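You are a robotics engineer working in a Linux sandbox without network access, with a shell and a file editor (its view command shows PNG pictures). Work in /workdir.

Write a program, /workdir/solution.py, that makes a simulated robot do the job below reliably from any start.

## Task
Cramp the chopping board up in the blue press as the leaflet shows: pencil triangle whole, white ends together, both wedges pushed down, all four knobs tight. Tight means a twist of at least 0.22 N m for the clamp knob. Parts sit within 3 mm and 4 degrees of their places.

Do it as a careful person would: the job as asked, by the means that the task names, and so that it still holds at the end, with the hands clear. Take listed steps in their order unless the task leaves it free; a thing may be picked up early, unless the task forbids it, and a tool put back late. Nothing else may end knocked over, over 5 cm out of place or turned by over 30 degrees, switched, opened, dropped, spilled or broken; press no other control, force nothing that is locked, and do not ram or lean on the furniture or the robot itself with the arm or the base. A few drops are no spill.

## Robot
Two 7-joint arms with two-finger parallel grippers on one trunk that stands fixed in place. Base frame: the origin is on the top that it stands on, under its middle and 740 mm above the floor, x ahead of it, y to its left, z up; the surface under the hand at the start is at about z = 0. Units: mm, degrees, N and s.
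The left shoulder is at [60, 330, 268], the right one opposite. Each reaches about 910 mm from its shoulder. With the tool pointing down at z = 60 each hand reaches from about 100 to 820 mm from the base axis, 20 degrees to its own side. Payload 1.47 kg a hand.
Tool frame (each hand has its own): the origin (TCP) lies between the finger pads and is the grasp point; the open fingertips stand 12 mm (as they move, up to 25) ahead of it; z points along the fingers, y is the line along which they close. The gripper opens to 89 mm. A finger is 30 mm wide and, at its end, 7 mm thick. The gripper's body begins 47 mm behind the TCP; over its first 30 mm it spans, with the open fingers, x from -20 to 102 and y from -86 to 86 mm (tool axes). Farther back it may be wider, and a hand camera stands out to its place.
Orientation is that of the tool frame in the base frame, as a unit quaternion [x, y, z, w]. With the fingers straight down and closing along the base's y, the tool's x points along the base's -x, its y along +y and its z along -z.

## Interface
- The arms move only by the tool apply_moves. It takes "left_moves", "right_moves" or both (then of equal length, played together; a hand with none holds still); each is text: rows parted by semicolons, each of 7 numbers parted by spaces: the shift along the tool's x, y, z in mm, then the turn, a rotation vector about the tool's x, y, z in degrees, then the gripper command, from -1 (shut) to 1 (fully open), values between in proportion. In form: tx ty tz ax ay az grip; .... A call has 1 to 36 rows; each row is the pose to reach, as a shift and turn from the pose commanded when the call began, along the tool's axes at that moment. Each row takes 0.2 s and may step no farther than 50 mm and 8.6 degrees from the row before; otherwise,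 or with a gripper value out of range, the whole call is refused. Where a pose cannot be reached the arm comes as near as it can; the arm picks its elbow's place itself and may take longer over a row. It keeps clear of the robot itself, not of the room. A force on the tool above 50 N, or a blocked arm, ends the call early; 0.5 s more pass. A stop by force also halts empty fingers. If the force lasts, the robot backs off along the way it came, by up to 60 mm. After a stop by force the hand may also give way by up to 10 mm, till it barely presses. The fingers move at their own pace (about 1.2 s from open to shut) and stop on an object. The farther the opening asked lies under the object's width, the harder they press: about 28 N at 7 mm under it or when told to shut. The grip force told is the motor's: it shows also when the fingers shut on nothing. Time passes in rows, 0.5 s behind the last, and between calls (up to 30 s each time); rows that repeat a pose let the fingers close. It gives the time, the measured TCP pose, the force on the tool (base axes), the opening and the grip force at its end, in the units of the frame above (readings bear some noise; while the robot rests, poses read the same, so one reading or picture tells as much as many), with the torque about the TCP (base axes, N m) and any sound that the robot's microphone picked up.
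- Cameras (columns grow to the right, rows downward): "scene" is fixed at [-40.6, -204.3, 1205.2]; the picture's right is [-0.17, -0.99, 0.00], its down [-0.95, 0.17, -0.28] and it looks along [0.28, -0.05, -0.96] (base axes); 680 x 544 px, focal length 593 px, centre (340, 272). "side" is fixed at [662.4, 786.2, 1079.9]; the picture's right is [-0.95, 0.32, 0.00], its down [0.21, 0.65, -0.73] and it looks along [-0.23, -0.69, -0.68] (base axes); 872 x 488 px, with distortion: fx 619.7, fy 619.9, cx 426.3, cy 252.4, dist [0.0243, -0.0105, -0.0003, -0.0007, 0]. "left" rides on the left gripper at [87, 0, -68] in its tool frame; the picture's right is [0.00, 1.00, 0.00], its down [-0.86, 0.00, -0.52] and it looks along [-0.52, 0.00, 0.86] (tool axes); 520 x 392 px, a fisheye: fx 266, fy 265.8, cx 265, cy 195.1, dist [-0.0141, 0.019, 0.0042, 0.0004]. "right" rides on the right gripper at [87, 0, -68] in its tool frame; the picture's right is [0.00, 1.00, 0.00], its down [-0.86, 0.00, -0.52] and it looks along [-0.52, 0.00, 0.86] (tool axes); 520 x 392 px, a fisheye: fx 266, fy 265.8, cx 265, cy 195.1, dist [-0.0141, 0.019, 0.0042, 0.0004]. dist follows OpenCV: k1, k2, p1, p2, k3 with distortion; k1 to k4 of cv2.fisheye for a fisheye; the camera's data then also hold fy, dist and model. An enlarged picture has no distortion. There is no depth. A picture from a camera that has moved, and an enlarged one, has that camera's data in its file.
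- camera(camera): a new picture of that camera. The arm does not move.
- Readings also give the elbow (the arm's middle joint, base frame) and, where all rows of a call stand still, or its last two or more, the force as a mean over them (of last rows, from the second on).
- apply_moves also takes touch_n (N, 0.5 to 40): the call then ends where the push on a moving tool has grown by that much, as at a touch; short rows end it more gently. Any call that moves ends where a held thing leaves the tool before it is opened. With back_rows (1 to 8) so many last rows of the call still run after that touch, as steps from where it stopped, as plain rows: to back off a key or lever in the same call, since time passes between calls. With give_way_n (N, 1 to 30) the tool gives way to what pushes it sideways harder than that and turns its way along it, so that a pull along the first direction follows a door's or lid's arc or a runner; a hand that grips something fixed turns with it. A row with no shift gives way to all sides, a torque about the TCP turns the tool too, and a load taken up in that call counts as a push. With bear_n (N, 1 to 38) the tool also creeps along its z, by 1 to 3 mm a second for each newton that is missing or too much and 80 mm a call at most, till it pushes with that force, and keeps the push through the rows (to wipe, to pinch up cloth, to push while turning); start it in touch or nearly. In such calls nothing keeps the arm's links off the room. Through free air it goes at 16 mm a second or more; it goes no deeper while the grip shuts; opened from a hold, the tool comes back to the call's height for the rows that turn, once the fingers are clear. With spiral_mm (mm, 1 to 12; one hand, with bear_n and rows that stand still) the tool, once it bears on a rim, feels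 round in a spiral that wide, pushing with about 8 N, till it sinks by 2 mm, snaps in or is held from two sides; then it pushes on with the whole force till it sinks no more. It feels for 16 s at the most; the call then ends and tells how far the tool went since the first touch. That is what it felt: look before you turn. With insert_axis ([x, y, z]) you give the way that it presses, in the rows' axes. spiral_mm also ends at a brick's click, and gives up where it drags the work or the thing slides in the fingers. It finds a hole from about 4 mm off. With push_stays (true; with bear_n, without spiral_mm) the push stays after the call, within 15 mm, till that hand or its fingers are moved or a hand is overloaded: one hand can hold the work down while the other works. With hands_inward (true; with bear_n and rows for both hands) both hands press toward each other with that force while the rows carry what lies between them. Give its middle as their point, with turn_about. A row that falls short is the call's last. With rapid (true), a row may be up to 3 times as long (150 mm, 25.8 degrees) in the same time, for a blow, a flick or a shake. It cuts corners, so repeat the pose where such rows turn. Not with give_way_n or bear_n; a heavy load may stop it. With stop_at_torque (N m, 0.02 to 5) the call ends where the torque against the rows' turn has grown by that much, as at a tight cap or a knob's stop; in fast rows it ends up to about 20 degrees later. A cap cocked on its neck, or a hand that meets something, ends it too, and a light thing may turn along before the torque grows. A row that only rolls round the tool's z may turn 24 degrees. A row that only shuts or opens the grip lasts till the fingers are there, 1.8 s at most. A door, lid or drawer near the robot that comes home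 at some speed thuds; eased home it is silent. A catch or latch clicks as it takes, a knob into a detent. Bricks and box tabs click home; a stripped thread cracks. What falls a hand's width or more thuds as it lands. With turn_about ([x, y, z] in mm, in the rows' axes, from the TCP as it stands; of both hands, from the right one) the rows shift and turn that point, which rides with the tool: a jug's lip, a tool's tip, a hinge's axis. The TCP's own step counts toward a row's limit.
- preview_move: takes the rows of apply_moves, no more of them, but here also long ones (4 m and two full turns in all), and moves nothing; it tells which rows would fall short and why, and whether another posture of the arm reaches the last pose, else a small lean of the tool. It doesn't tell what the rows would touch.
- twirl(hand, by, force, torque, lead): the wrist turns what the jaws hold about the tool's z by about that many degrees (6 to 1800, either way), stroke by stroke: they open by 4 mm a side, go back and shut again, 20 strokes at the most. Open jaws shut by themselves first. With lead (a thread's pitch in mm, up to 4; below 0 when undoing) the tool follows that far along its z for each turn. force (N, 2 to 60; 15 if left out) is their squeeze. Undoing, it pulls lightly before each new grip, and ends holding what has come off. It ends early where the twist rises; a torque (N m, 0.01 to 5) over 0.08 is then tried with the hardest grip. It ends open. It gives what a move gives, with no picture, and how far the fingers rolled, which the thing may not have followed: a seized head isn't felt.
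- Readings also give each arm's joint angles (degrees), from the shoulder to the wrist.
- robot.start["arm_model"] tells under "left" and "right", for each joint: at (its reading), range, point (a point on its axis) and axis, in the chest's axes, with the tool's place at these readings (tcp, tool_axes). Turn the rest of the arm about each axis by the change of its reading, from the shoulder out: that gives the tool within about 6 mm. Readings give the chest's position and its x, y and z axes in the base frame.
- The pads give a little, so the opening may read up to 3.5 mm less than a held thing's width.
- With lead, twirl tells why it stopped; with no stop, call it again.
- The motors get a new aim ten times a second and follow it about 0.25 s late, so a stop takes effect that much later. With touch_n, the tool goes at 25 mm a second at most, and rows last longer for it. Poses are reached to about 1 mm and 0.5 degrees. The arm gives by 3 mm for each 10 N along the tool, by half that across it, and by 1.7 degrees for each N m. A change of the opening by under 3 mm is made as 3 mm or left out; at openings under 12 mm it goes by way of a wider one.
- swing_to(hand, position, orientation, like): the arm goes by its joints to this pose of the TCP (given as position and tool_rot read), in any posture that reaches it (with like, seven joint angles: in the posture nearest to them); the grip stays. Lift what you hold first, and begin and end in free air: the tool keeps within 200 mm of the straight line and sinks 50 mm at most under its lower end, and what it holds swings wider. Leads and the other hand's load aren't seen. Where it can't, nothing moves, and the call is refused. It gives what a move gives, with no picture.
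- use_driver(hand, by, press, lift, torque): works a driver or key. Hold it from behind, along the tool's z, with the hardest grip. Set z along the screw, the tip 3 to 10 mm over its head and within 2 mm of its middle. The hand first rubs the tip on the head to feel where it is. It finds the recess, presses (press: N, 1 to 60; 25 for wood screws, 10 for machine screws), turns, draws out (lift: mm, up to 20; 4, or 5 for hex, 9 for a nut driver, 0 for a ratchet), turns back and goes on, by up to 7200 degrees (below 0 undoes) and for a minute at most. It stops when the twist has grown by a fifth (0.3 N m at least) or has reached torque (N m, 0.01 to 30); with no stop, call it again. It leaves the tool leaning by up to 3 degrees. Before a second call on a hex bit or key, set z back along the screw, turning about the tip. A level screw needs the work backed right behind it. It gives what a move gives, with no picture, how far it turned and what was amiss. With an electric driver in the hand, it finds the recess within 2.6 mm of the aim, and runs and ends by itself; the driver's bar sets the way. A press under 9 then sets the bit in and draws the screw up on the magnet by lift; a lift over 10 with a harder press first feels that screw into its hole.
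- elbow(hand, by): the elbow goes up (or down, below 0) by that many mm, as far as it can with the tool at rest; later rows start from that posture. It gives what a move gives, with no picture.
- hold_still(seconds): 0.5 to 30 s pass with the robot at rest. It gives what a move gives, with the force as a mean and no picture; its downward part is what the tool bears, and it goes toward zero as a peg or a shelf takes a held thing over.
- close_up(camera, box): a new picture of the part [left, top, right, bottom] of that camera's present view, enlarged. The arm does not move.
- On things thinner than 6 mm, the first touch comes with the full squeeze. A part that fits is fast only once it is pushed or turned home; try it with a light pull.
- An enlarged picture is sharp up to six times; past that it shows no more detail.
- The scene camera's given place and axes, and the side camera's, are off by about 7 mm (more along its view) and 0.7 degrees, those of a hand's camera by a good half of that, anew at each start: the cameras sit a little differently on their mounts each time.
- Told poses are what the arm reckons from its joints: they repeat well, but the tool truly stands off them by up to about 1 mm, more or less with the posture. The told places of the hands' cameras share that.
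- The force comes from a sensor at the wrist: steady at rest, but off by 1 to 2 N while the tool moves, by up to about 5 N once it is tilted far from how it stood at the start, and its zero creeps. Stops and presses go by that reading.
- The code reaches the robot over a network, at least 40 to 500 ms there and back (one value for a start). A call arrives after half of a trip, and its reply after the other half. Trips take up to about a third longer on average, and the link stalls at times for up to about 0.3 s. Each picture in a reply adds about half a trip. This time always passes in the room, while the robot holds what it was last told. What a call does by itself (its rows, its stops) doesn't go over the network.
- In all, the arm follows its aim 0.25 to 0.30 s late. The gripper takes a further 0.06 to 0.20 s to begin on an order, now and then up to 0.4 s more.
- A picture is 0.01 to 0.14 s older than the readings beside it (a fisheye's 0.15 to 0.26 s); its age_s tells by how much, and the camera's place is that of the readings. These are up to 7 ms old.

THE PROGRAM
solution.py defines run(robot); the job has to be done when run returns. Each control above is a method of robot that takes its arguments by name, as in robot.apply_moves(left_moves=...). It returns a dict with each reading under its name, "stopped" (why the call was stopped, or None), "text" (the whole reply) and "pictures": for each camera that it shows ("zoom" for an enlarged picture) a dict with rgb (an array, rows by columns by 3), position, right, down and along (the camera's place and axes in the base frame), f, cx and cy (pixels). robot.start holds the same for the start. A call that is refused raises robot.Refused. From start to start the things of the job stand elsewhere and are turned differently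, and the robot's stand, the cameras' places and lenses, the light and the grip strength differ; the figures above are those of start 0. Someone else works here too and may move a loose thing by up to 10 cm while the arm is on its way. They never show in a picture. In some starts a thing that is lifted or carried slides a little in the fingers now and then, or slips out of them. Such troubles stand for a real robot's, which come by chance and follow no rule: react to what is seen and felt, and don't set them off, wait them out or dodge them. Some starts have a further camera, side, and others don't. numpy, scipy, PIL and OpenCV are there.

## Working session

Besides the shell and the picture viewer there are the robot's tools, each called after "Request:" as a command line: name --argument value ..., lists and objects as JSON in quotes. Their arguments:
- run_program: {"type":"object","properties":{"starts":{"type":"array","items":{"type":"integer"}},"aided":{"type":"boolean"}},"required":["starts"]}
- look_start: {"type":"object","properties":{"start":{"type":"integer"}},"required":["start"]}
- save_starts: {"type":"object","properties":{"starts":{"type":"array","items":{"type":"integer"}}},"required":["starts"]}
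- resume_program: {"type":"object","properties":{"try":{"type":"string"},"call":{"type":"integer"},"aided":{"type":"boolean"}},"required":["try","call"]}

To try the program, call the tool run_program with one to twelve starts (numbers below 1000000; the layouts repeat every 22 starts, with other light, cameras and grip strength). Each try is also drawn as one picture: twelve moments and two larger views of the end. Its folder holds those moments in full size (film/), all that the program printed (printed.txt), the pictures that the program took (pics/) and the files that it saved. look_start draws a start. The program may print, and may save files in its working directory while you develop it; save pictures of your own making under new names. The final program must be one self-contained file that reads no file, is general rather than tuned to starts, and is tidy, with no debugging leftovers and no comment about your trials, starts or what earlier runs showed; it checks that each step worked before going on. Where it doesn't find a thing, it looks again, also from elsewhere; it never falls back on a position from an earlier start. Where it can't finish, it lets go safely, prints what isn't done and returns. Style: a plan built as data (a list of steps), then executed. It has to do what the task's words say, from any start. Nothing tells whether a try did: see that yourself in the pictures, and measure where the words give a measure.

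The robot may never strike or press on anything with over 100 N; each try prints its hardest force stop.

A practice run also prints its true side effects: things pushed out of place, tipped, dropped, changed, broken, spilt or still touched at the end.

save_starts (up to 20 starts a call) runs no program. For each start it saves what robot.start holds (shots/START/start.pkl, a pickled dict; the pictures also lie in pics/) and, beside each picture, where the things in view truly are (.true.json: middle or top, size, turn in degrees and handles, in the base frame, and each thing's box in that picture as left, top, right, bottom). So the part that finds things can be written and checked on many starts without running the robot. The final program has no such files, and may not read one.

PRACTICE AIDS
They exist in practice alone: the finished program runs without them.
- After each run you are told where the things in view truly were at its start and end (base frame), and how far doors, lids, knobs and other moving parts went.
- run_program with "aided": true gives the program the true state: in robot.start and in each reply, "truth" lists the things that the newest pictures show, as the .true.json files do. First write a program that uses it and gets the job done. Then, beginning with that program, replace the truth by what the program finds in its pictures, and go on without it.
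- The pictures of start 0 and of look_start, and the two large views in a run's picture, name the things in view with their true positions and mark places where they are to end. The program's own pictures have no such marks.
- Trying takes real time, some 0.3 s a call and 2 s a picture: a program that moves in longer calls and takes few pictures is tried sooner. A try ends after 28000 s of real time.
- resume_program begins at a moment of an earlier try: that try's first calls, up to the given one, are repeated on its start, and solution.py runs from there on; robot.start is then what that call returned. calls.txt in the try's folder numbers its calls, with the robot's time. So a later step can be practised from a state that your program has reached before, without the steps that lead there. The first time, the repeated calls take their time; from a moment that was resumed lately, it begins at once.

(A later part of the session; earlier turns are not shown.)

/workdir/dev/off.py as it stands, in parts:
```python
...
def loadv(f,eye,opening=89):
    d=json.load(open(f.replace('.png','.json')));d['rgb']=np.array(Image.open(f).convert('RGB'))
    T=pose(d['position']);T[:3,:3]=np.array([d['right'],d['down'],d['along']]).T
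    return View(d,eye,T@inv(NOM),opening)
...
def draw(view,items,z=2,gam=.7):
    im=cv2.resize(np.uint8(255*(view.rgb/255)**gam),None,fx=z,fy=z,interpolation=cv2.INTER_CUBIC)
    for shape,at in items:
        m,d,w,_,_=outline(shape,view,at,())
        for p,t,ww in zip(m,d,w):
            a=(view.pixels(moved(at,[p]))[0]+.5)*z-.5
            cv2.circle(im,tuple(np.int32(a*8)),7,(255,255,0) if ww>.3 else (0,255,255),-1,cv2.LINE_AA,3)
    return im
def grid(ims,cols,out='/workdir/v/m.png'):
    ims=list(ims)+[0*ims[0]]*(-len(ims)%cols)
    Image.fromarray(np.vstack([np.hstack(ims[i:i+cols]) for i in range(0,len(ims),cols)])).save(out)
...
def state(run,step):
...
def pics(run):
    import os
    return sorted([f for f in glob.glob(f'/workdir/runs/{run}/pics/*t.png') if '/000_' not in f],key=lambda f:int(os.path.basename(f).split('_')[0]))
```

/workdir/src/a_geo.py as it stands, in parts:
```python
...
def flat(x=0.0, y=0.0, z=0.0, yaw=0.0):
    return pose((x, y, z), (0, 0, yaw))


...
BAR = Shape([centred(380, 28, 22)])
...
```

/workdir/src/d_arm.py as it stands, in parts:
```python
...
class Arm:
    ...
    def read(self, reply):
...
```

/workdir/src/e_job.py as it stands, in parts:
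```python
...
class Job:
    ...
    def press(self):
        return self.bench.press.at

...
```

Request:
run_program --starts '[29,33,36,37,38,22,25,27,30,34]'

```text
start 29: the program ran to its end; ended at 883 s after 448 calls; force stops 0; side effects: none; picture: runs/031_start29/film.png
truly, at the start (base frame, mm): marked stave middle [291.0, -579.0, 10.0], turned 85.0 degrees; marked stave middle [221.0, -34.0, 10.0], turned 84.0 degrees; marked stave middle [317.0, -494.0, 10.0], turned -90.0 degrees; marked stave middle [434.0, 140.0, 10.0], turned -76.0 degrees; marked stave middle [293.0, -661.0, 10.0], turned 81.0 degrees; marked stave middle [304.0, 51.0, 10.0], turned -88.0 degrees; green packing strip middle [471.0, -148.0, 9.0], turned 1.0 degrees; clamping bar middle [456.0, 274.0, 11.0], turned -17.0 degrees; red wedge middle [524.0, -240.0, 30.0], turned 137.0 degrees; green packing strip middle [496.0, -426.0, 9.0], turned -15.0 degrees; clamping bar middle [564.0, -812.0, 11.0], turned 154.0 degrees; red wedge middle [527.0, -77.0, 30.0], turned -68.0 degrees; clamp knob middle [453.0, -566.0, 15.0], turned -140.0 degrees; clamp knob middle [609.0, -646.0, 15.0], turned 131.0 degrees; clamp knob middle [538.0, -633.0, 15.0], turned 77.0 degrees; clamp knob middle [518.0, -166.0, 15.0], turned 104.0 degrees
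truly, at the end (base frame, mm): marked stave middle [315.0, -161.0, 40.0], turned -90.0 degrees; marked stave middle [316.0, -200.0, 40.0], turned -90.0 degrees; marked stave middle [316.0, -241.0, 40.0], turned -90.0 degrees; marked stave middle [315.0, -283.0, 40.0], turned -90.0 degrees; marked stave middle [316.0, -324.0, 40.0], turned -90.0 degrees; marked stave middle [315.0, -363.0, 40.0], turned -90.0 degrees; green packing strip middle [317.0, -391.0, 39.0], turned -90.0 degrees; clamping bar middle [456.0, 274.0, 11.0], turned -17.0 degrees; red wedge middle [349.0, -406.0, 50.0], turned 90.0 degrees; green packing strip middle [315.0, -136.0, 39.0], turned -90.0 degrees; clamping bar middle [561.0, -820.0, 11.0], turned 156.0 degrees; red wedge middle [282.0, -406.0, 50.0], turned 90.0 degrees; clamp knob middle [453.0, -566.0, 15.0], turned -140.0 degrees; clamp knob middle [609.0, -646.0, 15.0], turned 131.0 degrees; clamp knob middle [538.0, -633.0, 15.0], turned 77.0 degrees; clamp knob middle [518.0, -166.0, 15.0], turned 104.0 degrees

start 33: the program ran to its end; ended at 1882 s after 933 calls; force stops 0; side effects: none; picture: runs/031_start33/film.png
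truly, at the start (base frame, mm): marked stave middle [309.0, -586.0, 10.0], turned -80.0 degrees; marked stave middle [244.0, -36.0, 10.0], turned 82.0 degrees; marked stave middle [206.0, -501.0, 10.0], turned -85.0 degrees; marked stave middle [256.0, 126.0, 10.0], turned -92.0 degrees; marked stave middle [156.0, -696.0, 10.0], turned 74.0 degrees; marked stave middle [273.0, 46.0, 10.0], turned -91.0 degrees; green packing strip middle [409.0, -203.0, 9.0], turned -1.0 degrees; clamping bar middle [376.0, 195.0, 11.0], turned 1.0 degrees; red wedge middle [574.0, 106.0, 30.0], turned -10.0 degrees; green packing strip middle [460.0, -259.0, 9.0], turned 178.0 degrees; clamping bar middle [509.0, -773.0, 11.0], turned -176.0 degrees; red wedge middle [361.0, 302.0, 30.0], turned -140.0 degrees; clamp knob middle [440.0, -495.0, 15.0], turned -114.0 degrees; clamp knob middle [405.0, -399.0, 15.0], turned 99.0 degrees; clamp knob middle [526.0, -492.0, 15.0], turned 29.0 degrees; clamp knob middle [425.0, 139.0, 15.0], turned 64.0 degrees
truly, at the end (base frame, mm): marked stave middle [266.0, -161.0, 40.0], turned -90.0 degrees; marked stave middle [266.0, -200.0, 40.0], turned -90.0 degrees; marked stave middle [266.0, -241.0, 40.0], turned -90.0 degrees; marked stave middle [266.0, -283.0, 40.0], turned -90.0 degrees; marked stave middle [266.0, -324.0, 40.0], turned -90.0 degrees; marked stave middle [265.0, -363.0, 40.0], turned -90.0 degrees; green packing strip middle [266.0, -391.0, 39.0], turned -90.0 degrees; clamping bar middle [341.0, -269.0, 61.0], turned -90.0 degrees; red wedge middle [299.0, -406.0, 51.0], turned -90.0 degrees; green packing strip middle [265.0, -136.0, 39.0], turned 90.0 degrees; clamping bar middle [190.0, -270.0, 61.0],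 turned 90.0 degrees; red wedge middle [232.0, -406.0, 50.0], turned 90.0 degrees; clamp knob middle [340.0, -442.0, 87.0], turned -38.0 degrees; clamp knob middle [340.0, -98.0, 87.0], turned -52.0 degrees; clamp knob middle [190.0, -98.0, 87.0], turned -109.0 degrees; clamp knob middle [190.0, -442.0, 87.0], turned -9.0 degrees

start 36: the program ran to its end; ended at 1724 s after 844 calls; force stops 0; side effects: none; picture: runs/031_start36/film.png
truly, at the start (base frame, mm): marked stave middle [303.0, -542.0, 10.0], turned -93.0 degrees; marked stave middle [299.0, 13.0, 10.0], turned 90.0 degrees; marked stave middle [332.0, -480.0, 10.0], turned -91.0 degrees; marked stave middle [241.0, 215.0, 10.0], turned -88.0 degrees; marked stave middle [182.0, -604.0, 10.0], turned 92.0 degrees; marked stave middle [277.0, 115.0, 10.0], turned -103.0 degrees; green packing strip middle [495.0, -99.0, 9.0], turned 7.0 degrees; clamping bar middle [437.0, 320.0, 11.0], turned -4.0 degrees; red wedge middle [504.0, 255.0, 30.0], turned 98.0 degrees; green packing strip middle [560.0, -558.0, 9.0], turned 140.0 degrees; clamping bar middle [389.0, -683.0, 11.0], turned 0.0 degrees; red wedge middle [589.0, 88.0, 30.0], turned -95.0 degrees; clamp knob middle [482.0, -270.0, 15.0], turned 51.0 degrees; clamp knob middle [454.0, -385.0, 15.0], turned 94.0 degrees; clamp knob middle [236.0, -750.0, 15.0], turned -56.0 degrees; clamp knob middle [521.0, 182.0, 15.0], turned -102.0 degrees
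truly, at the end (base frame, mm): marked stave middle [315.0, -111.0, 40.0], turned -90.0 degrees; marked stave middle [316.0, -150.0, 40.0], turned -90.0 degrees; marked stave middle [316.0, -191.0, 40.0], turned -90.0 degrees; marked stave middle [316.0, -233.0, 40.0], turned -90.0 degrees; marked stave middle [316.0, -274.0, 40.0], turned -90.0 degrees; marked stave middle [316.0, -313.0, 40.0], turned -90.0 degrees; green packing strip middle [316.0, -86.0, 39.0], turned -90.0 degrees; clamping bar middle [239.0, -221.0, 61.0], turned -90.0 degrees; red wedge middle [281.0, -356.0, 49.0], turned -90.0 degrees; green packing strip middle [316.0, -341.0, 39.0], turned 90.0 degrees; clamping bar middle [390.0, -221.0, 61.0], turned -90.0 degrees; red wedge middle [348.0, -356.0, 50.0], turned 90.0 degrees; clamp knob middle [390.0, -392.0, 87.0], turned 109.0 degrees; clamp knob middle [390.0, -48.0, 87.0], turned -73.0 degrees; clamp knob middle [240.0, -48.0, 87.0], turned -148.0 degrees; clamp knob middle [240.0, -392.0, 87.0], turned -76.0 degrees

start 37: the program ran to its end; ended at 1863 s after 853 calls; force stops 0; side effects: none; picture: runs/031_start37/film.png
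truly, at the start (base frame, mm): marked stave middle [334.0, -538.0, 10.0], turned -92.0 degrees; marked stave middle [303.0, 19.0, 10.0], turned 79.0 degrees; marked stave middle [346.0, -456.0, 10.0], turned -99.0 degrees; marked stave middle [298.0, 198.0, 10.0], turned -106.0 degrees; marked stave middle [231.0, -597.0, 10.0], turned -90.0 degrees; marked stave middle [325.0, 108.0, 10.0], turned -90.0 degrees; green packing strip middle [493.0, -236.0, 9.0], turned -1.0 degrees; clamping bar middle [409.0, 283.0, 11.0], turned 180.0 degrees; red wedge middle [541.0, 22.0, 30.0], turned 155.0 degrees; green packing strip middle [542.0, -323.0, 9.0], turned 6.0 degrees; clamping bar middle [212.0, -688.0, 11.0], turned -168.0 degrees; red wedge middle [538.0, -153.0, 30.0], turned 174.0 degrees; clamp knob middle [573.0, -494.0, 15.0], turned -128.0 degrees; clamp knob middle [485.0, -596.0, 15.0], turned -100.0 degrees; clamp knob middle [395.0, -796.0, 15.0], turned -47.0 degrees; clamp knob middle [589.0, 121.0, 15.0], turned -36.0 degrees
truly, at the end (base frame, mm): marked stave middle [316.0, -111.0, 40.0], turned -90.0 degrees; marked stave middle [316.0, -150.0, 40.0], turned -90.0 degrees; marked stave middle [316.0, -191.0, 40.0], turned -90.0 degrees; marked stave middle [316.0, -233.0, 40.0], turned -90.0 degrees; marked stave middle [315.0, -274.0, 40.0], turned -90.0 degrees; marked stave middle [315.0, -313.0, 40.0], turned -90.0 degrees; green packing strip middle [317.0, -86.0, 39.0], turned 90.0 degrees; clamping bar middle [241.0, -219.0, 61.0], turned 90.0 degrees; red wedge middle [282.0, -356.0, 50.0], turned -90.0 degrees; green packing strip middle [317.0, -341.0, 39.0], turned 90.0 degrees; clamping bar middle [391.0, -220.0, 61.0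], turned 90.0 degrees; red wedge middle [349.0, -356.0, 50.0], turned 90.0 degrees; clamp knob middle [390.0, -392.0, 87.0], turned -58.0 degrees; clamp knob middle [390.0, -48.0, 87.0], turned 108.0 degrees; clamp knob middle [240.0, -48.0, 87.0], turned -155.0 degrees; clamp knob middle [240.0, -392.0, 87.0], turned -56.0 degrees

start 38: the program ran to its end; ended at 1805 s after 883 calls; force stops 0; side effects: none; picture: runs/031_start38/film.png
truly, at the start (base frame, mm): marked stave middle [568.0, -582.0, 10.0], turned 86.0 degrees; marked stave middle [230.0, 20.0, 10.0], turned 94.0 degrees; marked stave middle [225.0, -481.0, 10.0], turned -89.0 degrees; marked stave middle [380.0, 200.0, 10.0], turned -103.0 degrees; marked stave middle [309.0, -614.0, 10.0], turned 86.0 degrees; marked stave middle [312.0, 107.0, 10.0], turned -93.0 degrees; green packing strip middle [477.0, -85.0, 9.0], turned 4.0 degrees; clamping bar middle [543.0, 296.0, 11.0], turned -2.0 degrees; red wedge middle [612.0, 35.0, 30.0], turned 69.0 degrees; green packing strip middle [481.0, -340.0, 9.0], turned 167.0 degrees; clamping bar middle [388.0, -680.0, 11.0], turned 0.0 degrees; red wedge middle [522.0, -178.0, 30.0], turned -171.0 degrees; clamp knob middle [394.0, -477.0, 15.0], turned 139.0 degrees; clamp knob middle [281.0, -781.0, 15.0], turned -78.0 degrees; clamp knob middle [583.0, -512.0, 15.0], turned 153.0 degrees; clamp knob middle [590.0, 161.0, 15.0], turned -122.0 degrees
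truly, at the end (base frame, mm): marked stave middle [315.0, -111.0, 40.0], turned -90.0 degrees; marked stave middle [315.0, -150.0, 40.0], turned -90.0 degrees; marked stave middle [316.0, -191.0, 40.0], turned -90.0 degrees; marked stave middle [316.0, -233.0, 40.0], turned -90.0 degrees; marked stave middle [315.0, -274.0, 40.0], turned -90.0 degrees; marked stave middle [315.0, -313.0, 40.0], turned -90.0 degrees; green packing strip middle [315.0, -341.0, 39.0], turned -90.0 degrees; clamping bar middle [241.0, -220.0, 61.0], turned -90.0 degrees; red wedge middle [280.0, -356.0, 50.0], turned -90.0 degrees; green packing strip middle [316.0, -86.0, 39.0], turned 90.0 degrees; clamping bar middle [390.0, -220.0, 61.0], turned -90.0 degrees; red wedge middle [349.0, -356.0, 50.0], turned 90.0 degrees; clamp knob middle [390.0, -48.0, 87.0], turned -3.0 degrees; clamp knob middle [390.0, -392.0, 87.0], turned 53.0 degrees; clamp knob middle [240.0, -48.0, 87.0], turned -1.0 degrees; clamp knob middle [240.0, -392.0, 87.0], turned -99.0 degrees

start 22: the program ran to its end; ended at 2289 s after 973 calls; force stops 0; side effects: none; picture: runs/031_start22/film.png
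truly, at the start (base frame, mm): marked stave middle [238.0, -575.0, 10.0], turned 104.0 degrees; marked stave middle [241.0, -19.0, 10.0], turned 86.0 degrees; marked stave middle [214.0, -490.0, 10.0], turned -94.0 degrees; marked stave middle [247.0, 131.0, 10.0], turned -90.0 degrees; marked stave middle [265.0, -664.0, 10.0], turned 93.0 degrees; marked stave middle [259.0, 49.0, 10.0], turned -91.0 degrees; green packing strip middle [437.0, -165.0, 9.0], turned -19.0 degrees; clamping bar middle [297.0, 191.0, 11.0], turned -2.0 degrees; red wedge middle [589.0, 13.0, 30.0], turned 21.0 degrees; green packing strip middle [441.0, -428.0, 9.0], turned 19.0 degrees; clamping bar middle [485.0, -821.0, 11.0], turned -174.0 degrees; red wedge middle [327.0, 264.0, 30.0], turned -160.0 degrees; clamp knob middle [425.0, -747.0, 15.0], turned 9.0 degrees; clamp knob middle [531.0, -565.0, 15.0], turned 93.0 degrees; clamp knob middle [556.0, -679.0, 15.0], turned -150.0 degrees; clamp knob middle [426.0, 126.0, 15.0], turned -119.0 degrees
truly, at the end (base frame, mm): marked stave middle [266.0, -161.0, 40.0], turned -90.0 degrees; marked stave middle [266.0, -200.0, 40.0], turned -90.0 degrees; marked stave middle [266.0, -241.0, 40.0], turned -90.0 degrees; marked stave middle [266.0, -283.0, 40.0], turned -90.0 degrees; marked stave middle [265.0, -324.0, 40.0], turned -90.0 degrees; marked stave middle [266.0, -363.0, 40.0], turned -90.0 degrees; green packing strip middle [265.0, -391.0, 39.0], turned -90.0 degrees; clamping bar middle [341.0, -269.0, 61.0], turned -90.0 degrees; red wedge middle [299.0, -406.0, 50.0], turned -90.0 degrees; green packing strip middle [266.0, -136.0, 39.0], turned 90.0 degrees; clamping bar middle [191.0, -269.0, 61.0],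 turned 90.0 degrees; red wedge middle [231.0, -406.0, 50.0], turned 90.0 degrees; clamp knob middle [340.0, -442.0, 87.0], turned 110.0 degrees; clamp knob middle [340.0, -98.0, 87.0], turned -53.0 degrees; clamp knob middle [190.0, -442.0, 87.0], turned -123.0 degrees; clamp knob middle [190.0, -98.0, 87.0], turned 39.0 degrees

start 25: the program ran to its end; ended at 1694 s after 836 calls; force stops 0; side effects: none; picture: runs/031_start25/film.png
truly, at the start (base frame, mm): marked stave middle [423.0, -640.0, 10.0], turned 86.0 degrees; marked stave middle [277.0, -33.0, 10.0], turned 96.0 degrees; marked stave middle [260.0, -508.0, 10.0], turned -77.0 degrees; marked stave middle [375.0, 143.0, 10.0], turned -87.0 degrees; marked stave middle [96.0, -622.0, 10.0], turned -91.0 degrees; marked stave middle [230.0, 61.0, 10.0], turned -89.0 degrees; green packing strip middle [461.0, -144.0, 9.0], turned 4.0 degrees; clamping bar middle [366.0, 272.0, 11.0], turned -3.0 degrees; red wedge middle [670.0, -52.0, 30.0], turned -141.0 degrees; green packing strip middle [486.0, -366.0, 9.0], turned 23.0 degrees; clamping bar middle [348.0, -768.0, 11.0], turned -179.0 degrees; red wedge middle [515.0, -211.0, 30.0], turned 13.0 degrees; clamp knob middle [463.0, -564.0, 15.0], turned -107.0 degrees; clamp knob middle [583.0, -628.0, 15.0], turned -166.0 degrees; clamp knob middle [418.0, -829.0, 15.0], turned -118.0 degrees; clamp knob middle [555.0, 153.0, 15.0], turned -13.0 degrees
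truly, at the end (base frame, mm): marked stave middle [316.0, -161.0, 40.0], turned -90.0 degrees; marked stave middle [315.0, -200.0, 40.0], turned -90.0 degrees; marked stave middle [315.0, -241.0, 40.0], turned -90.0 degrees; marked stave middle [316.0, -283.0, 40.0], turned -90.0 degrees; marked stave middle [316.0, -324.0, 40.0], turned -90.0 degrees; marked stave middle [316.0, -363.0, 40.0], turned -90.0 degrees; green packing strip middle [316.0, -391.0, 39.0], turned -90.0 degrees; clamping bar middle [240.0, -269.0, 61.0], turned -90.0 degrees; red wedge middle [281.0, -406.0, 50.0], turned 90.0 degrees; green packing strip middle [316.0, -136.0, 39.0], turned 90.0 degrees; clamping bar middle [391.0, -270.0, 61.0], turned 90.0 degrees; red wedge middle [349.0, -406.0, 50.0], turned -90.0 degrees; clamp knob middle [390.0, -98.0, 87.0], turned 99.0 degrees; clamp knob middle [390.0, -442.0, 87.0], turned -85.0 degrees; clamp knob middle [240.0, -98.0, 87.0], turned 122.0 degrees; clamp knob middle [240.0, -442.0, 87.0], turned -8.0 degrees

start 27: the program ran to its end; ended at 2016 s after 849 calls; force stops 0; side effects: none; picture: runs/031_start27/film.png
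truly, at the start (base frame, mm): marked stave middle [390.0, -599.0, 10.0], turned -95.0 degrees; marked stave middle [286.0, -16.0, 10.0], turned 94.0 degrees; marked stave middle [316.0, -523.0, 10.0], turned -90.0 degrees; marked stave middle [195.0, 136.0, 10.0], turned -98.0 degrees; marked stave middle [287.0, -671.0, 10.0], turned 95.0 degrees; marked stave middle [315.0, 55.0, 10.0], turned -90.0 degrees; green packing strip middle [478.0, -170.0, 9.0], turned 1.0 degrees; clamping bar middle [390.0, 250.0, 11.0], turned -177.0 degrees; red wedge middle [512.0, 128.0, 30.0], turned -23.0 degrees; green packing strip middle [396.0, -485.0, 9.0], turned 90.0 degrees; clamping bar middle [470.0, -753.0, 11.0], turned -4.0 degrees; red wedge middle [539.0, 43.0, 30.0], turned 151.0 degrees; clamp knob middle [529.0, -314.0, 15.0], turned -12.0 degrees; clamp knob middle [450.0, -420.0, 15.0], turned -152.0 degrees; clamp knob middle [561.0, -564.0, 15.0], turned 56.0 degrees; clamp knob middle [672.0, 75.0, 15.0], turned -97.0 degrees
truly, at the end (base frame, mm): marked stave middle [315.0, -161.0, 40.0], turned -90.0 degrees; marked stave middle [316.0, -200.0, 40.0], turned -90.0 degrees; marked stave middle [316.0, -241.0, 40.0], turned -90.0 degrees; marked stave middle [315.0, -283.0, 40.0], turned -90.0 degrees; marked stave middle [316.0, -324.0, 40.0], turned -90.0 degrees; marked stave middle [315.0, -363.0, 40.0], turned -90.0 degrees; green packing strip middle [316.0, -392.0, 39.0], turned -90.0 degrees; clamping bar middle [241.0, -269.0, 61.0], turned 90.0 degrees; red wedge middle [282.0, -406.0, 51.0], turned -90.0 degrees; green packing strip middle [316.0, -136.0, 39.0], turned 90.0 degrees; clamping bar middle [391.0, -270.0, 61.0], turned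 -90.0 degrees; red wedge middle [350.0, -406.0, 51.0], turned -90.0 degrees; clamp knob middle [390.0, -442.0, 87.0], turned 98.0 degrees; clamp knob middle [390.0, -98.0, 87.0], turned 37.0 degrees; clamp knob middle [240.0, -98.0, 87.0], turned -86.0 degrees; clamp knob middle [240.0, -442.0, 87.0], turned -110.0 degrees

start 30: the program ran to its end; ended at 1408 s after 637 calls; force stops 0; side effects: none; picture: runs/031_start30/film.png
truly, at the start (base frame, mm): marked stave middle [272.0, -607.0, 10.0], turned -86.0 degrees; marked stave middle [263.0, -26.0, 10.0], turned 88.0 degrees; marked stave middle [259.0, -541.0, 10.0], turned -89.0 degrees; marked stave middle [248.0, 122.0, 10.0], turned -90.0 degrees; marked stave middle [371.0, -681.0, 10.0], turned 92.0 degrees; marked stave middle [264.0, 45.0, 10.0], turned -88.0 degrees; green packing strip middle [411.0, -219.0, 9.0], turned -2.0 degrees; clamping bar middle [294.0, 193.0, 11.0], turned 0.0 degrees; red wedge middle [450.0, -73.0, 30.0], turned 41.0 degrees; green packing strip middle [184.0, -491.0, 9.0], turned 93.0 degrees; clamping bar middle [309.0, -754.0, 11.0], turned 3.0 degrees; red wedge middle [508.0, 116.0, 30.0], turned 80.0 degrees; clamp knob middle [435.0, -519.0, 15.0], turned 135.0 degrees; clamp knob middle [455.0, -423.0, 15.0], turned -100.0 degrees; clamp knob middle [494.0, -594.0, 15.0], turned 162.0 degrees; clamp knob middle [291.0, 282.0, 15.0], turned -116.0 degrees
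truly, at the end (base frame, mm): marked stave middle [266.0, -161.0, 40.0], turned -90.0 degrees; marked stave middle [265.0, -200.0, 40.0], turned -90.0 degrees; marked stave middle [266.0, -241.0, 40.0], turned -90.0 degrees; marked stave middle [266.0, -283.0, 40.0], turned -90.0 degrees; marked stave middle [266.0, -324.0, 40.0], turned -90.0 degrees; marked stave middle [265.0, -363.0, 40.0], turned -90.0 degrees; green packing strip middle [266.0, -391.0, 39.0], turned -90.0 degrees; clamping bar middle [189.0, -270.0, 61.0], turned 90.0 degrees; red wedge middle [297.0, -406.0, 50.0], turned -90.0 degrees; green packing strip middle [266.0, -136.0, 39.0], turned 90.0 degrees; clamping bar middle [339.0, -271.0, 61.0], turned -90.0 degrees; red wedge middle [230.0, -406.0, 50.0], turned -90.0 degrees; clamp knob middle [435.0, -519.0, 15.0], turned 135.0 degrees; clamp knob middle [455.0, -423.0, 15.0], turned -100.0 degrees; clamp knob middle [494.0, -594.0, 15.0], turned 162.0 degrees; clamp knob middle [291.0, 282.0, 15.0], turned -116.0 degrees

start 34: the program ran to its end; ended at 1752 s after 897 calls; force stops 0; side effects: none; picture: runs/031_start34/film.png
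truly, at the start (base frame, mm): marked stave middle [489.0, -845.0, 10.0], turned -121.0 degrees; marked stave middle [286.0, -8.0, 10.0], turned 91.0 degrees; marked stave middle [204.0, -504.0, 10.0], turned -118.0 degrees; marked stave middle [234.0, 117.0, 10.0], turned -89.0 degrees; marked stave middle [298.0, -655.0, 10.0], turned 83.0 degrees; marked stave middle [315.0, 55.0, 10.0], turned -90.0 degrees; green packing strip middle [413.0, -65.0, 9.0], turned 88.0 degrees; clamping bar middle [264.0, 206.0, 11.0], turned 5.0 degrees; red wedge middle [500.0, 290.0, 30.0], turned 98.0 degrees; green packing strip middle [450.0, -539.0, 9.0], turned -9.0 degrees; clamping bar middle [328.0, -723.0, 11.0], turned 179.0 degrees; red wedge middle [575.0, 138.0, 30.0], turned 91.0 degrees; clamp knob middle [676.0, -509.0, 15.0], turned -61.0 degrees; clamp knob middle [565.0, -510.0, 15.0], turned -16.0 degrees; clamp knob middle [461.0, -383.0, 15.0], turned -101.0 degrees; clamp knob middle [495.0, 145.0, 15.0], turned 28.0 degrees
truly, at the end (base frame, mm): marked stave middle [316.0, -161.0, 40.0], turned -90.0 degrees; marked stave middle [315.0, -200.0, 40.0], turned -90.0 degrees; marked stave middle [316.0, -241.0, 40.0], turned -90.0 degrees; marked stave middle [316.0, -283.0, 40.0], turned -90.0 degrees; marked stave middle [316.0, -324.0, 40.0], turned -90.0 degrees; marked stave middle [315.0, -363.0, 40.0], turned -90.0 degrees; green packing strip middle [316.0, -391.0, 39.0], turned 90.0 degrees; clamping bar middle [241.0, -270.0, 61.0], turned 90.0 degrees; red wedge middle [281.0, -406.0, 50.0], turned -90.0 degrees; green packing strip middle [315.0, -136.0, 39.0], turned 90.0 degrees; clamping bar middle [391.0, -270.0, 61.0], turned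 90.0 degrees; red wedge middle [349.0, -406.0, 50.0], turned -90.0 degrees; clamp knob middle [240.0, -98.0, 87.0], turned 153.0 degrees; clamp knob middle [390.0, -442.0, 87.0], turned 57.0 degrees; clamp knob middle [390.0, -98.0, 87.0], turned 77.0 degrees; clamp knob middle [240.0, -442.0, 87.0], turned -4.0 degrees
```

```bash
cd /workdir; for d in runs/031_start*; do echo == $d; grep -E '!!|^END|^Not done' $d/printed.txt | cut -c1-130 | uniq -c; done
```

```text
== runs/031_start22
      2 !!TROUBLE the bar does not lie at its place
      1 END calls 973 pics 94 t2288.5 real2749
== runs/031_start25
      1 END calls 836 pics 68 t1693.6 real2130
== runs/031_start27
      1 !!TROUBLE a finger met something beside the stave 1
      1 END calls 849 pics 75 t2015.5 real2496
== runs/031_start29
      1 !!TROUBLE the fingers did not close on the strip as they should
      1 !!TROUBLE the bar slipped out of the fingers
      1 !!TROUBLE the right arm was stopped: stopped in row 2 (right hand): the held thing left the tool; the commanded pose is now the me
      7 !!TROUBLE the left hand can't look there
      1 Not done: put on the back bar; put on the front bar; see that the wedges are still home; start a knob on its stud; run the knob do
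      1 END calls 448 pics 82 t882.5 real1033
== runs/031_start30
      8 !!TROUBLE the bar does not lie at its place
      1 Not done: put on the front bar; see that the wedges are still home; start a knob on its stud; run the knob down; start a knob on i
      1 END calls 637 pics 109 t1407.4 real1552
== runs/031_start33
      1 !!TROUBLE the stave 2 slipped out of the fingers
      1 !!TROUBLE the fingers did not close on the knob as they should
      1 END calls 933 pics 82 t1882.0 real2391
== runs/031_start34
      1 !!TROUBLE the stave 3 slipped out of the fingers
      1 END calls 897 pics 76 t1752.3 real2235
== runs/031_start36
      1 !!TROUBLE the fingers did not close on the stave 2 as they should
      1 !!TROUBLE the right arm was stopped: stopped in row 3 (right hand): the held thing left the tool; the commanded pose is now the me
      1 END calls 844 pics 75 t1723.6 real2120
== runs/031_start37
      1 !!TROUBLE the strip slipped out of the fingers
      1 END calls 853 pics 75 t1862.6 real2321
== runs/031_start38
      1 !!TROUBLE a finger met something beside the stave 1
      1 END calls 883 pics 77 t1804.7 real2228
```

```bash
cd /workdir; cat log.sh; echo; awk '/===== 13/,0' runs/031_start29/printed.txt | grep -v '^$' | sed -E 's/-> None //' | cut -c1-200 | head -70
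```

```text
#!/bin/bash
# log.sh RUNDIR [from-pattern] [to-pattern]
grep -v '^$' /workdir/runs/$1/printed.txt | cut -c1-${W:-210} | sed -n "/${2:-.}/,/${3:-^END}/p"

#391 t772 ===== 13 put on the back bar {'x': 75.0, 'pitch': 0} real923
#391 t772 >> fetch(bar pitch=0)
#392   travel(right (512.2,-786.1,267.3 y-26.2 t20.0)) err[-1.7 -1.2 -0.5] q[-50.  19.   3.  93.   8.  50. -25.]
#393   look(right) ->  pic61
#393   locate(right bar(564.7,-811.9,11.0 y153.8 t0.0) -26.17) -> True bar(564.7,-812.5,11.0 y153.9 t0.0)
#393 t778 >> pick_up(right bar(564.7,-812.5,11.0 y153.9 t0.0) G[6.0 (564.7,-812.5,33.2 y-26.1 t0.0) o48])
#394   travel(right (564.7,-812.5,63.2 y-26.1 t0.0)) err[ 0.1 -0.1 -0.1] q[-45.  58.   2.  55.  -2.  66. -17.]
#395   grip(right 48.00) | (564.8,-812.6,63.3 y-26.3 t0.1) f[-0.2 -0.3  0. ] m[ 5 -1  0] w48.4
#396   feel(right (564.7,-812.5,33.2 y-26.1 t0.0) 5 5) -> False | (564.8,-812.3,32.9 y-26.3 t0.1) f[-0.2 -0.2 -0.1] m[ 0 -2 -1] w48.4
#397   grip(right 0) | (564.9,-812.3,33.0 y-26.3 t0.2) f[-0.3 -0.5  0.6] m[13 14  1] w28.1
!!TROUBLE the bar slipped out of the fingers
#398 t787 >> recover()
!!TROUBLE the right arm was stopped: stopped in row 2 (right hand): the held thing left the tool; the commanded pose is now the measured one
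#399 t788 ===== 13 put on the back bar {'x': 75.0, 'pitch': 0} real936
#399 t788 >> search(barNone)
#399 t788 >> search_near(barNone [ 565.1 -811.8   24.2])
#400   travel(right (591.6,-811.8,226.3 y0.0 t20.0)) err[-0.3 -0.   0.3] q[-54.  42.  13.  64.   6.  61. -48.]
#401   look(right) ->  pic62
#402   travel(right (464.1,-738.2,226.3 y0.0 t20.0)) err[ 0.   0.6 -0.3] q[-63.  12.  14. 108.  16.  49. -59.]
#403   look(right) ->  pic63
#404   travel(right (464.1,-885.4,226.3 y0.0 t20.0)) err[ 0.  -0.6 -0.3] q[-66.  37.  10.  70.  12.  63. -63.]
#405   look(right) ->  pic64
#405   find_fallen(barNone [] [[204.25,925.92],[-1172.61,-450.95]]) -> [[0.94,(561.4,-820.1,11.0 y-23.7 t0.0)],[0.94,(561.4,-820.1,11.0 y156.3 t0.0)],[0.90,(561.4,-820.2,11.0 y156.3 t0.0)],[0.90,(561.
#406   travel(right (300.9,-674.0,360.0 y-55.0 t0.0)) err[-0.1  0.5 -0.9] q[-59. -11.   4. 108.   1.  84.  -1.]
!!TROUBLE the left hand can't look there
#406 t800 >> recover()
#406 t800 ===== 13 put on the back bar {'x': 75.0, 'pitch': 0} real950
#406 t800 >> search(barNone)
#406 t800 >> search_near(barNone [ 565.1 -811.8   24.2])
#407   travel(right (591.6,-811.8,226.3 y0.0 t20.0)) err[-0.1 -0.5  0.2] q[-55.  42.  15.  63.   5.  61. -47.]
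#408   look(right) ->  pic65
#409   travel(right (464.1,-738.2,226.3 y0.0 t20.0)) err[-0.6  1.  -0.7] q[-66.  12.  17. 108.  16.  49. -59.]
#410   look(right) ->  pic66
#411   travel(right (464.1,-885.4,226.3 y0.0 t20.0)) err[ 0.3 -0.8  1.2] q[-68.  37.  14.  71.   9.  62. -61.]
#412   look(right) ->  pic67
#412   find_fallen(barNone [] [[204.25,925.92],[-1172.61,-450.95]]) -> [[0.89,(561.4,-820.4,11.0 y-23.7 t0.0)],[0.89,(561.3,-820.4,11.0 y-23.7 t0.0)],[0.89,(561.4,-820.4,11.0 y156.3 t0.0)],[0.88,(561.
#413   travel(right (300.9,-674.0,360.0 y-55.0 t0.0)) err[ 0.4 -0.1  0.5] q[-64. -11.   8. 107.   1.  84.  -1.]
!!TROUBLE the left hand can't look there
#413 t814 >> recover()
#413 t814 ===== 13 put on the back bar {'x': 75.0, 'pitch': 0} real964
#413 t814 >> search(barNone)
#413 t814 >> search_near(barNone [ 565.1 -811.8   24.2])
#414   travel(right (591.6,-811.8,226.3 y0.0 t20.0)) err[1.3 1.2 1.2] q[-57.  42.  18.  64.   3.  61. -46.]
#415   look(right) ->  pic68
#416   travel(right (464.1,-738.2,226.3 y0.0 t20.0)) err[-0.5  0.2 -0.1] q[-69.  12.  20. 109.  15.  48. -58.]
#417   look(right) ->  pic69
#418   travel(right (464.1,-885.4,226.3 y0.0 t20.0)) err[ 0.2  0.3 -0.3] q[-71.  37.  18.  71.   7.  62. -60.]
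#419   look(right) ->  pic70
#419   find_fallen(barNone [] [[204.25,925.92],[-1172.61,-450.95]]) -> [[0.92,(561.5,-820.3,11.0 y156.3 t0.0)],[0.90,(561.6,-820.3,11.0 y-23.7 t0.0)],[0.89,(561.5,-820.3,11.0 y-23.7 t0.0)],[0.89,(561.
#420   travel(right (300.9,-674.0,360.0 y-55.0 t0.0)) err[-0.1 -1.1  0.8] q[-67. -11.  11. 107.   2.  84.  -2.]
!!TROUBLE the left hand can't look there
#420 t828 >> recover()
#420 t828 ===== 13 put on the back bar {'x': 75.0, 'pitch': 0} real978
#420 t828 >> search(barNone)
#420 t828 >> search_near(barNone [ 565.1 -811.8   24.2])
#421   travel(right (591.6,-811.8,226.3 y0.0 t20.0)) err[-0.7 -0.9 -1.2] q[-58.  43.  20.  63.   0.  61. -45.]
#422   look(right) ->  pic71
#423   travel(right (464.1,-738.2,226.3 y0.0 t20.0)) err[-0.6  0.2 -0.7] q[-72.  12.  24. 108.  14.  48. -58.]
#424   look(right) ->  pic72
#425   travel(right (464.1,-885.4,226.3 y0.0 t20.0)) err[ 0.8 -0.1  0.3] q[-73.  38.  21.  71.   5.  62. -59.]
#426   look(right) ->  pic73
#426   find_fallen(barNone [] [[204.25,925.92],[-1172.61,-450.95]]) -> [[0.92,(561.1,-819.9,11.0 y156.3 t0.0)],[0.92,(561.1,-819.9,11.0 y-23.7 t0.0)],[0.90,(561.2,-819.8,11.0 y-23.6 t0.0)],[0.88,(561.
#427   travel(right (300.9,-674.0,360.0 y-55.0 t0.0)) err[0.6 0.6 0.5] q[-70. -11.  14. 107.   3.  84.  -2.]
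!!TROUBLE the left hand can't look there
#427 t842 >> recover()
#427 t842 ===== 13 put on the back bar {'x': 75.0, 'pitch': 0} real992
#427 t842 >> search(barNone)
#427 t842 >> search_near(barNone [ 565.1 -811.8   24.2])
#428   travel(right (591.6,-811.8,226.3 y0.0 t20.0)) err[-0.4 -0.5  0.1] q[-61.  43.  24.  64.  -3.  61. -43.]
#429   look(right) ->  pic74
```

```bash
cd /workdir; for s in 30 22; do echo == $s; awk '/===== 13/,/===== 15/' runs/031_start$s/printed.txt | grep -E '=====|inspect|!!|find_fallen|>> (fetch|over|pick|search)|grip' | sed -E 's/-> None //' | cut -c1-210 | head -44; done
```

```text
== 30
#383 t770 ===== 13 put on the back bar {'x': 75.0, 'pitch': 0} real919
#383 t770 >> fetch(bar pitch=0)
#385 t775 >> pick_up(right bar(307.5,-753.7,11.0 y2.9 t0.0) G[5.9 (307.5,-753.7,33.2 y2.9 t0.0) o48])
#387   grip(right 48.00) | (306.7,-753.7,62.3 y2.9 t0.4) f[ 0.2 -1.   0.3] m[15  5  0] w48.3
#389   grip(right 0) | (308.1,-753.7,33.4 y2.9 t0.3) f[ 0.3 -0.6  1. ] m[ 9 11 -2] w27.9
#390 t784 >> over_studs((75.0,0.0,61.0 y-90.0 t0.0))
#398   grip(right 37.90) | (338.9,-271.2,83.3 y-90.1 t0.3) f[-0.2 -1.2  0.4] m[18 -1  0] w37.5
#401   inspect(bar(339.0,-270.5,61.0 y-90.1 t0.3) (75.0,0.0,61.0 y-90.0 t0.0)) [-1.1 -1.2  0.   0. ] sup 0.97 0.97 0.23 0.49 0.97 0.90 0.97
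#401 t813 ===== 14 put on the front bar {'x': -75.0, 'pitch': 25} real969
#401 t813 >> fetch(bar pitch=25)
#404 t821 >> pick_up(right bar(293.1,192.5,11.0 y-0.4 t0.0) G[5.8 (303.7,192.4,34.1 y179.6 t25.0) o48])
#406   grip(right 48.00) | (319.3,191.4,68.5 y179.5 t25.0) f[ 0.2 -1.1  0.5] m[13  0 -6] w47.7
#408   grip(right 0) | (304.2,192.7,33.8 y179.6 t25.2) f[ 0.1 -0.5  0.7] m[ 8 -5 -2] w27.9
#409 t830 >> over_studs((-75.0,0.0,61.0 y-90.0 t0.0))
#422   grip(right 37.90) | (189.0,-259.5,83.8 y-90.1 t25.4) f[ 0.1 -0.9  0.6] m[18  1 -1] w37.5
#425   inspect(bar(189.0,-270.7,61.1 y-90.1 t0.4) (-75.0,0.0,61.0 y-90.0 t0.0)) [-1.  -7.2  0.   0. ] sup 0.89 0.91 0.47 0.76 0.91 0.85 0.88
!!TROUBLE the bar does not lie at its place
#425 t870 ===== 14 put on the front bar {'x': -75.0, 'pitch': 25} real1036
#425 t870 >> search(barNone)
#425 t870 >> search_near(barNone [ 188.1 -277.5   61. ])
#436   find_fallen(barNone [] [[-172.69,548.98],[-638.31,83.35]]) -> [[0.94,(185.2,-270.7,61.0 y89.9 t0.0)],[0.94,(185.2,-270.7,61.0 y89.9 t0.0)],[0.94,(185.2,-270.7,61.0 y89.9 t0.0)],[0.94,(185.2,-270.7,61.0 y
#442   find_fallen(barNone [] [[-35.67,405.99],[-491.53,-49.86]]) -> [[0.94,(184.9,-271.8,61.0 y-90.6 t0.0)],[0.94,(184.9,-271.8,61.0 y-90.6 t0.0)],[0.94,(184.9,-271.8,61.0 y89.4 t0.0)],[0.94,(184.9,-271.8,61.0
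#442 t910 >> fetch(bar pitch=25)
#446 t926 >> pick_up(right bar(184.3,-270.9,61.0 y-90.3 t0.0) G[5.8 (184.3,-260.2,84.1 y-90.3 t25.0) o48])
#448   grip(right 48.00) | (183.8,-244.2,118.8 y-90.6 t24.8) f[-0.1 -0.8  0.8] m[17 -1  0] w48.3
#450   grip(right 0) | (188.6,-259.7,84.9 y-90.2 t25.0) f[13.2 -3.3  0.5] m[  6 -13  10] w27.9
#451 t935 >> over_studs((-75.0,0.0,61.0 y-90.0 t0.0))
#456   grip(right 37.90) | (189.6,-259.5,85.3 y-89.9 t24.2) f[-0.1 -0.8  0.8] m[16 -2  0] w37.5
#459   inspect(bar(189.5,-270.5,61.4 y-90.1 t0.2) (-75.0,0.0,61.0 y-90.0 t0.0)) [-0.4 -7.7  0.   0.2] sup 0.80 0.83 0.50 0.80 0.82 0.78 0.81
!!TROUBLE the bar does not lie at its place
#459 t951 ===== 14 put on the front bar {'x': -75.0, 'pitch': 25} real1120
#459 t951 >> search(barNone)
#459 t951 >> search_near(barNone [ 188.7 -278.    61. ])
#468   find_fallen(barNone [] [[-172.11,549.55],[-638.85,82.81]]) -> [[0.93,(185.4,-269.8,61.0 y90.0 t0.0)],[0.93,(185.4,-269.8,61.0 y90.0 t0.0)],[0.93,(185.4,-269.8,61.0 y90.0 t0.0)],[0.93,(185.4,-269.8,61.0 y
#474   find_fallen(barNone [] [[-35.38,406.28],[-490.65,-48.99]]) -> [[0.94,(189.0,-273.6,61.0 y-90.0 t0.0)],[0.94,(189.0,-273.6,61.0 y-90.0 t0.0)],[0.94,(189.2,-273.6,61.0 y90.0 t0.0)],[0.94,(189.2,-273.5,61.0
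#474 t986 >> fetch(bar pitch=25)
#478 t1002 >> pick_up(right bar(185.0,-271.1,61.0 y-90.1 t0.0) G[5.8 (185.0,-260.4,84.1 y-90.1 t25.0) o48])
#480   grip(right 48.00) | (184.3,-245.1,119.2 y-89.9 t24.8) f[ 0.  -0.8  0.4] m[14 -2  1] w48.0
#482   grip(right 0) | (188.9,-259.6,84.3 y-90.1 t25.1) f[16.1 -4.7  0.7] m[ 13 -18  10] w27.9
#483 t1011 >> over_studs((-75.0,0.0,61.0 y-90.0 t0.0))
#492   grip(right 37.90) | (189.1,-258.6,84.8 y-90.1 t25.4) f[ 0.  -0.9  0.6] m[17 -3  0] w37.5
#495   inspect(bar(189.1,-270.2,61.6 y-90.0 t0.4) (-75.0,0.0,61.0 y-90.0 t0.0)) [-0.8 -7.5  0.   0. ] sup 0.81 0.81 0.49 0.80 0.81 0.76 0.81
!!TROUBLE the bar does not lie at its place
#495 t1037 ===== 14 put on the front bar {'x': -75.0, 'pitch': 25} real1208
== 22
#381 t858 ===== 13 put on the back bar {'x': 75.0, 'pitch': 0} real975
#381 t858 >> fetch(bar pitch=0)
#385 t871 >> pick_up(right bar(296.7,191.4,11.0 y178.3 t0.0) G[5.9 (296.7,191.4,33.2 y-1.7 t0.0) o48])
#388   grip(right 48.00) | (296.8,191.4,63.6 y-1.9 t0.4) f[0.2 0.1 0. ] m[-1  1 -1] w48.4
#390   grip(right 0) | (297.0,191.7,33.6 y-1.8 t0.4) f[ 0.7  0.3 -0.1] m[ 0  6 -1] w28.1
#391 t887 >> over_studs((75.0,0.0,61.0 y-90.0 t0.0))
#398   grip(right 38.10) | (340.4,-269.7,83.8 y-90.2 t0.1) f[0.1 0.5 0. ] m[-7  1  0] w38.3
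#402   inspect(bar(340.4,-269.5,61.2 y-90.2 t0.1) (75.0,0.0,61.0 y-90.0 t0.0)) [ 0.9 -0.3  0.   0.1] sup 0.95 0.95 0.19 0.96 0.95 0.89 0.96
#402 t919 ===== 14 put on the front bar {'x': -75.0, 'pitch': 25} real1036
#402 t919 >> fetch(bar pitch=25)
#410 t938 >> pick_up(right bar(485.4,-819.5,11.0 y5.7 t0.0) G[5.9 (474.8,-820.5,34.1 y5.7 t25.0) o48])
#412   grip(right 48.00) | (459.1,-821.5,68.6 y5.6 t25.0) f[ 0.6 -0.4 -0.1] m[7 6 1] w48.1
#414   grip(right 0) | (475.2,-820.4,34.0 y6.0 t25.0) f[ 0.5 -0.9  0.6] m[9 3 4] w28.1
#415 t949 >> over_studs((-75.0,0.0,61.0 y-90.0 t0.0))
#422   grip(right 38.10) | (189.3,-259.3,84.3 y-90.0 t25.2) f[ 0.3  0.7 -0.3] m[-11   3  -3] w38.3
#425   inspect(bar(189.4,-269.6,61.3 y-90.0 t0.2) (-75.0,0.0,61.0 y-90.0 t0.0)) [ 0.3 -7.6  0.   0.1] sup 0.74 0.77 0.47 0.77 0.77 0.70 0.75
!!TROUBLE the bar does not lie at its place
#425 t977 ===== 14 put on the front bar {'x': -75.0, 'pitch': 25} real1093
#425 t977 >> search(barNone)
#425 t977 >> search_near(barNone [ 190.1 -277.    61. ])
#434   find_fallen(barNone [] [[-170.70,550.97],[-637.80,83.86]]) -> [[0.27,(189.6,-269.1,61.0 y89.9 t0.0)],[0.27,(189.6,-269.2,61.0 y89.9 t0.0)],[0.27,(189.6,-269.1,61.0 y89.9 t0.0)],[0.27,(189.6,-269.2,61.0 y
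#460   find_fallen(barNone [] [[0,800],[-1000,450]]) -> [[0.90,(187.1,-293.1,61.0 y90.1 t0.0)],[0.90,(186.9,-293.0,61.0 y90.1 t0.0)],[0.90,(187.1,-293.0,61.0 y-89.9 t0.0)],[0.90,(187.1,-293.0,61.0 y-89.9 t0.0)]
#460 t1060 >> search_near(barNone [ 187.1 -293.1   61. ])
#468   find_fallen(barNone [] [[-173.72,547.94],[-653.88,67.78]]) -> [[0.88,(190.0,-271.5,61.0 y90.9 t0.0)],[0.88,(190.0,-271.5,61.0 y90.9 t0.0)],[0.87,(190.0,-271.5,61.0 y-89.1 t0.0)],[0.87,(190.0,-271.5,61.0 
#478   find_fallen(barNone [] [[-30.88,410.79],[-492.32,-50.66]]) -> [[0.87,(191.0,-272.4,61.0 y89.9 t0.0)],[0.87,(191.0,-272.4,61.0 y89.9 t0.0)],[0.87,(191.0,-272.5,61.0 y-90.1 t0.0)],[0.87,(191.0,-272.5,61.0 
#478 t1121 >> fetch(bar pitch=25)
#483 t1140 >> pick_up(right bar(185.2,-270.7,61.0 y89.9 t0.0) G[5.8 (185.2,-260.1,84.1 y-90.1 t25.0) o48])
#485   grip(right 48.00) | (185.0,-243.9,118.5 y-90.2 t24.8) f[ 0.6  0.3 -0.4] m[-6  6 -5] w48.1
#487   grip(right 0) | (188.3,-259.2,83.8 y-89.7 t25.2) f[12.9 -2.3 -0.3] m[-11  -5  -8] w28.1
#488 t1150 >> over_studs((-75.0,0.0,61.0 y-90.0 t0.0))
#499   grip(right 38.10) | (189.9,-257.7,84.1 y-90.2 t25.0) f[ 0.6  0.3 -0.5] m[-7  7 -5] w38.3
#503   inspect(bar(190.2,-269.8,61.4 y-90.1 t0.3) (-75.0,0.0,61.0 y-90.0 t0.0)) [ 0.7 -7.5  0.   0.2] sup 0.78 0.80 0.46 0.80 0.80 0.74 0.77
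!!TROUBLE the bar does not lie at its place
#503 t1186 ===== 14 put on the front bar {'x': -75.0, 'pitch': 25} real1295
#503 t1186 >> search(barNone)
#503 t1186 >> search_near(barNone [ 190.6 -276.8   61. ])
#512   find_fallen(barNone [] [[-170.26,551.41],[-637.66,84.01]]) -> [[0.85,(190.4,-272.5,61.0 y89.8 t0.0)],[0.85,(190.4,-272.5,61.0 y89.8 t0.0)],[0.85,(190.4,-272.5,61.0 y89.8 t0.0)],[0.85,(190.4,-272.5,61.0 y
#524   find_fallen(barNone [] [[-30.40,411.27],[-493.31,-51.64]]) -> [[0.88,(190.9,-272.0,61.0 y89.8 t0.0)],[0.88,(190.9,-272.0,61.0 y89.8 t0.0)],[0.88,(190.9,-272.0,61.0 y89.8 t0.0)],[0.88,(190.9,-272.0,61.0 y
#529   inspect(bar(190.9,-272.0,61.0 y89.8 t0.0) (-75.0,0.0,61.0 y-90.0 t0.0)) [0.6 0.9 0.  0.2] sup 0.85 0.89 0.46 0.84 0.89 0.79 0.85
#529 t1261 ===== 15 see that the wedges are still home {} real1365
```

```bash
cd /workdir; grep -B1 'inspect(bar' runs/031_start30/printed.txt | grep look | head -3; cat > dev/_w.py <<'P'
exec(open('/workdir/dev/off.py').read())
import sys
run='031_start30'
b,E=state(run,14);fs=pics(run);P=b.press.at
v=loadv(fs[int(sys.argv[1])-1],E['right'])
grid([draw(v,[(BAR,P@flat(-75,0,61,-90))],2)],1)
P
k=$(grep -B1 'inspect(bar' runs/031_start30/printed.txt | grep look | sed -n 2p | sed 's/.*pic//'); python3 dev/_w.py $k; grep -n 'def by_holes' -A22 src/*.py
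```

```text
#401   look(right) ->  pic55
#425   look(right) ->  pic57
#459   look(right) ->  pic65
src/b_see.py:293:def by_holes(at, views):
src/b_see.py-294-    """A lying bar's pose by its dark holes, which show much better than its ends; None if they are not there."""
src/b_see.py-295-    x, y = np.meshgrid(np.arange(-40, 40.1, 0.25), np.arange(-20, 20.1, 0.25), indexing="ij")
src/b_see.py-296-    holes, expected, in_sight = [], [], False
src/b_see.py-297-    for end in (-STUD_Y, STUD_Y):
src/b_see.py-298-        points = moved(at, np.stack([x + end, y, np.full(x.shape, BAR.size[2] / 2)], -1))
src/b_see.py-299-        middle = points.mean((0, 1))
src/b_see.py-300-        view = max(views, key=lambda view: view.shows(middle) / norm(view.at[:3, 3] - middle))
src/b_see.py-301-        light, shown = view.sample(view.light, points), view.shows(points)
src/b_see.py-302-        light = np.where(shown, light, np.median(light[shown]) if shown.any() else np.float32(0))
src/b_see.py-303-        dark = (cv2.GaussianBlur(light, (0, 0), 24) - cv2.GaussianBlur(light, (0, 0), 10)) * (abs(x) < 25) * (abs(y) < 7)
src/b_see.py-304-        in_sight |= view.shows(middle)
src/b_see.py-305-        if dark.max() > 0.13:
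src/b_see.py-306-            holes.append(points[np.unravel_index(dark.argmax(), dark.shape)])
src/b_see.py-307-            expected.append(middle)
src/b_see.py-308-    if len(holes) == 2 and abs(norm(holes[1] - holes[0]) - 2 * STUD_Y) < 6:
src/b_see.py-309-        way = holes[1] - holes[0]
src/b_see.py-310-        return flat(*np.mean(holes, axis=0)[:2], at[2, 3], np.degrees(np.arctan2(way[1], way[0])))
src/b_see.py-311-    if len(holes) == 1:
src/b_see.py-312-        return flat(*(holes[0] - expected[0])) @ at
src/b_see.py-313-    return None if in_sight else at
src/b_see.py-314-
src/b_see.py-315-
```

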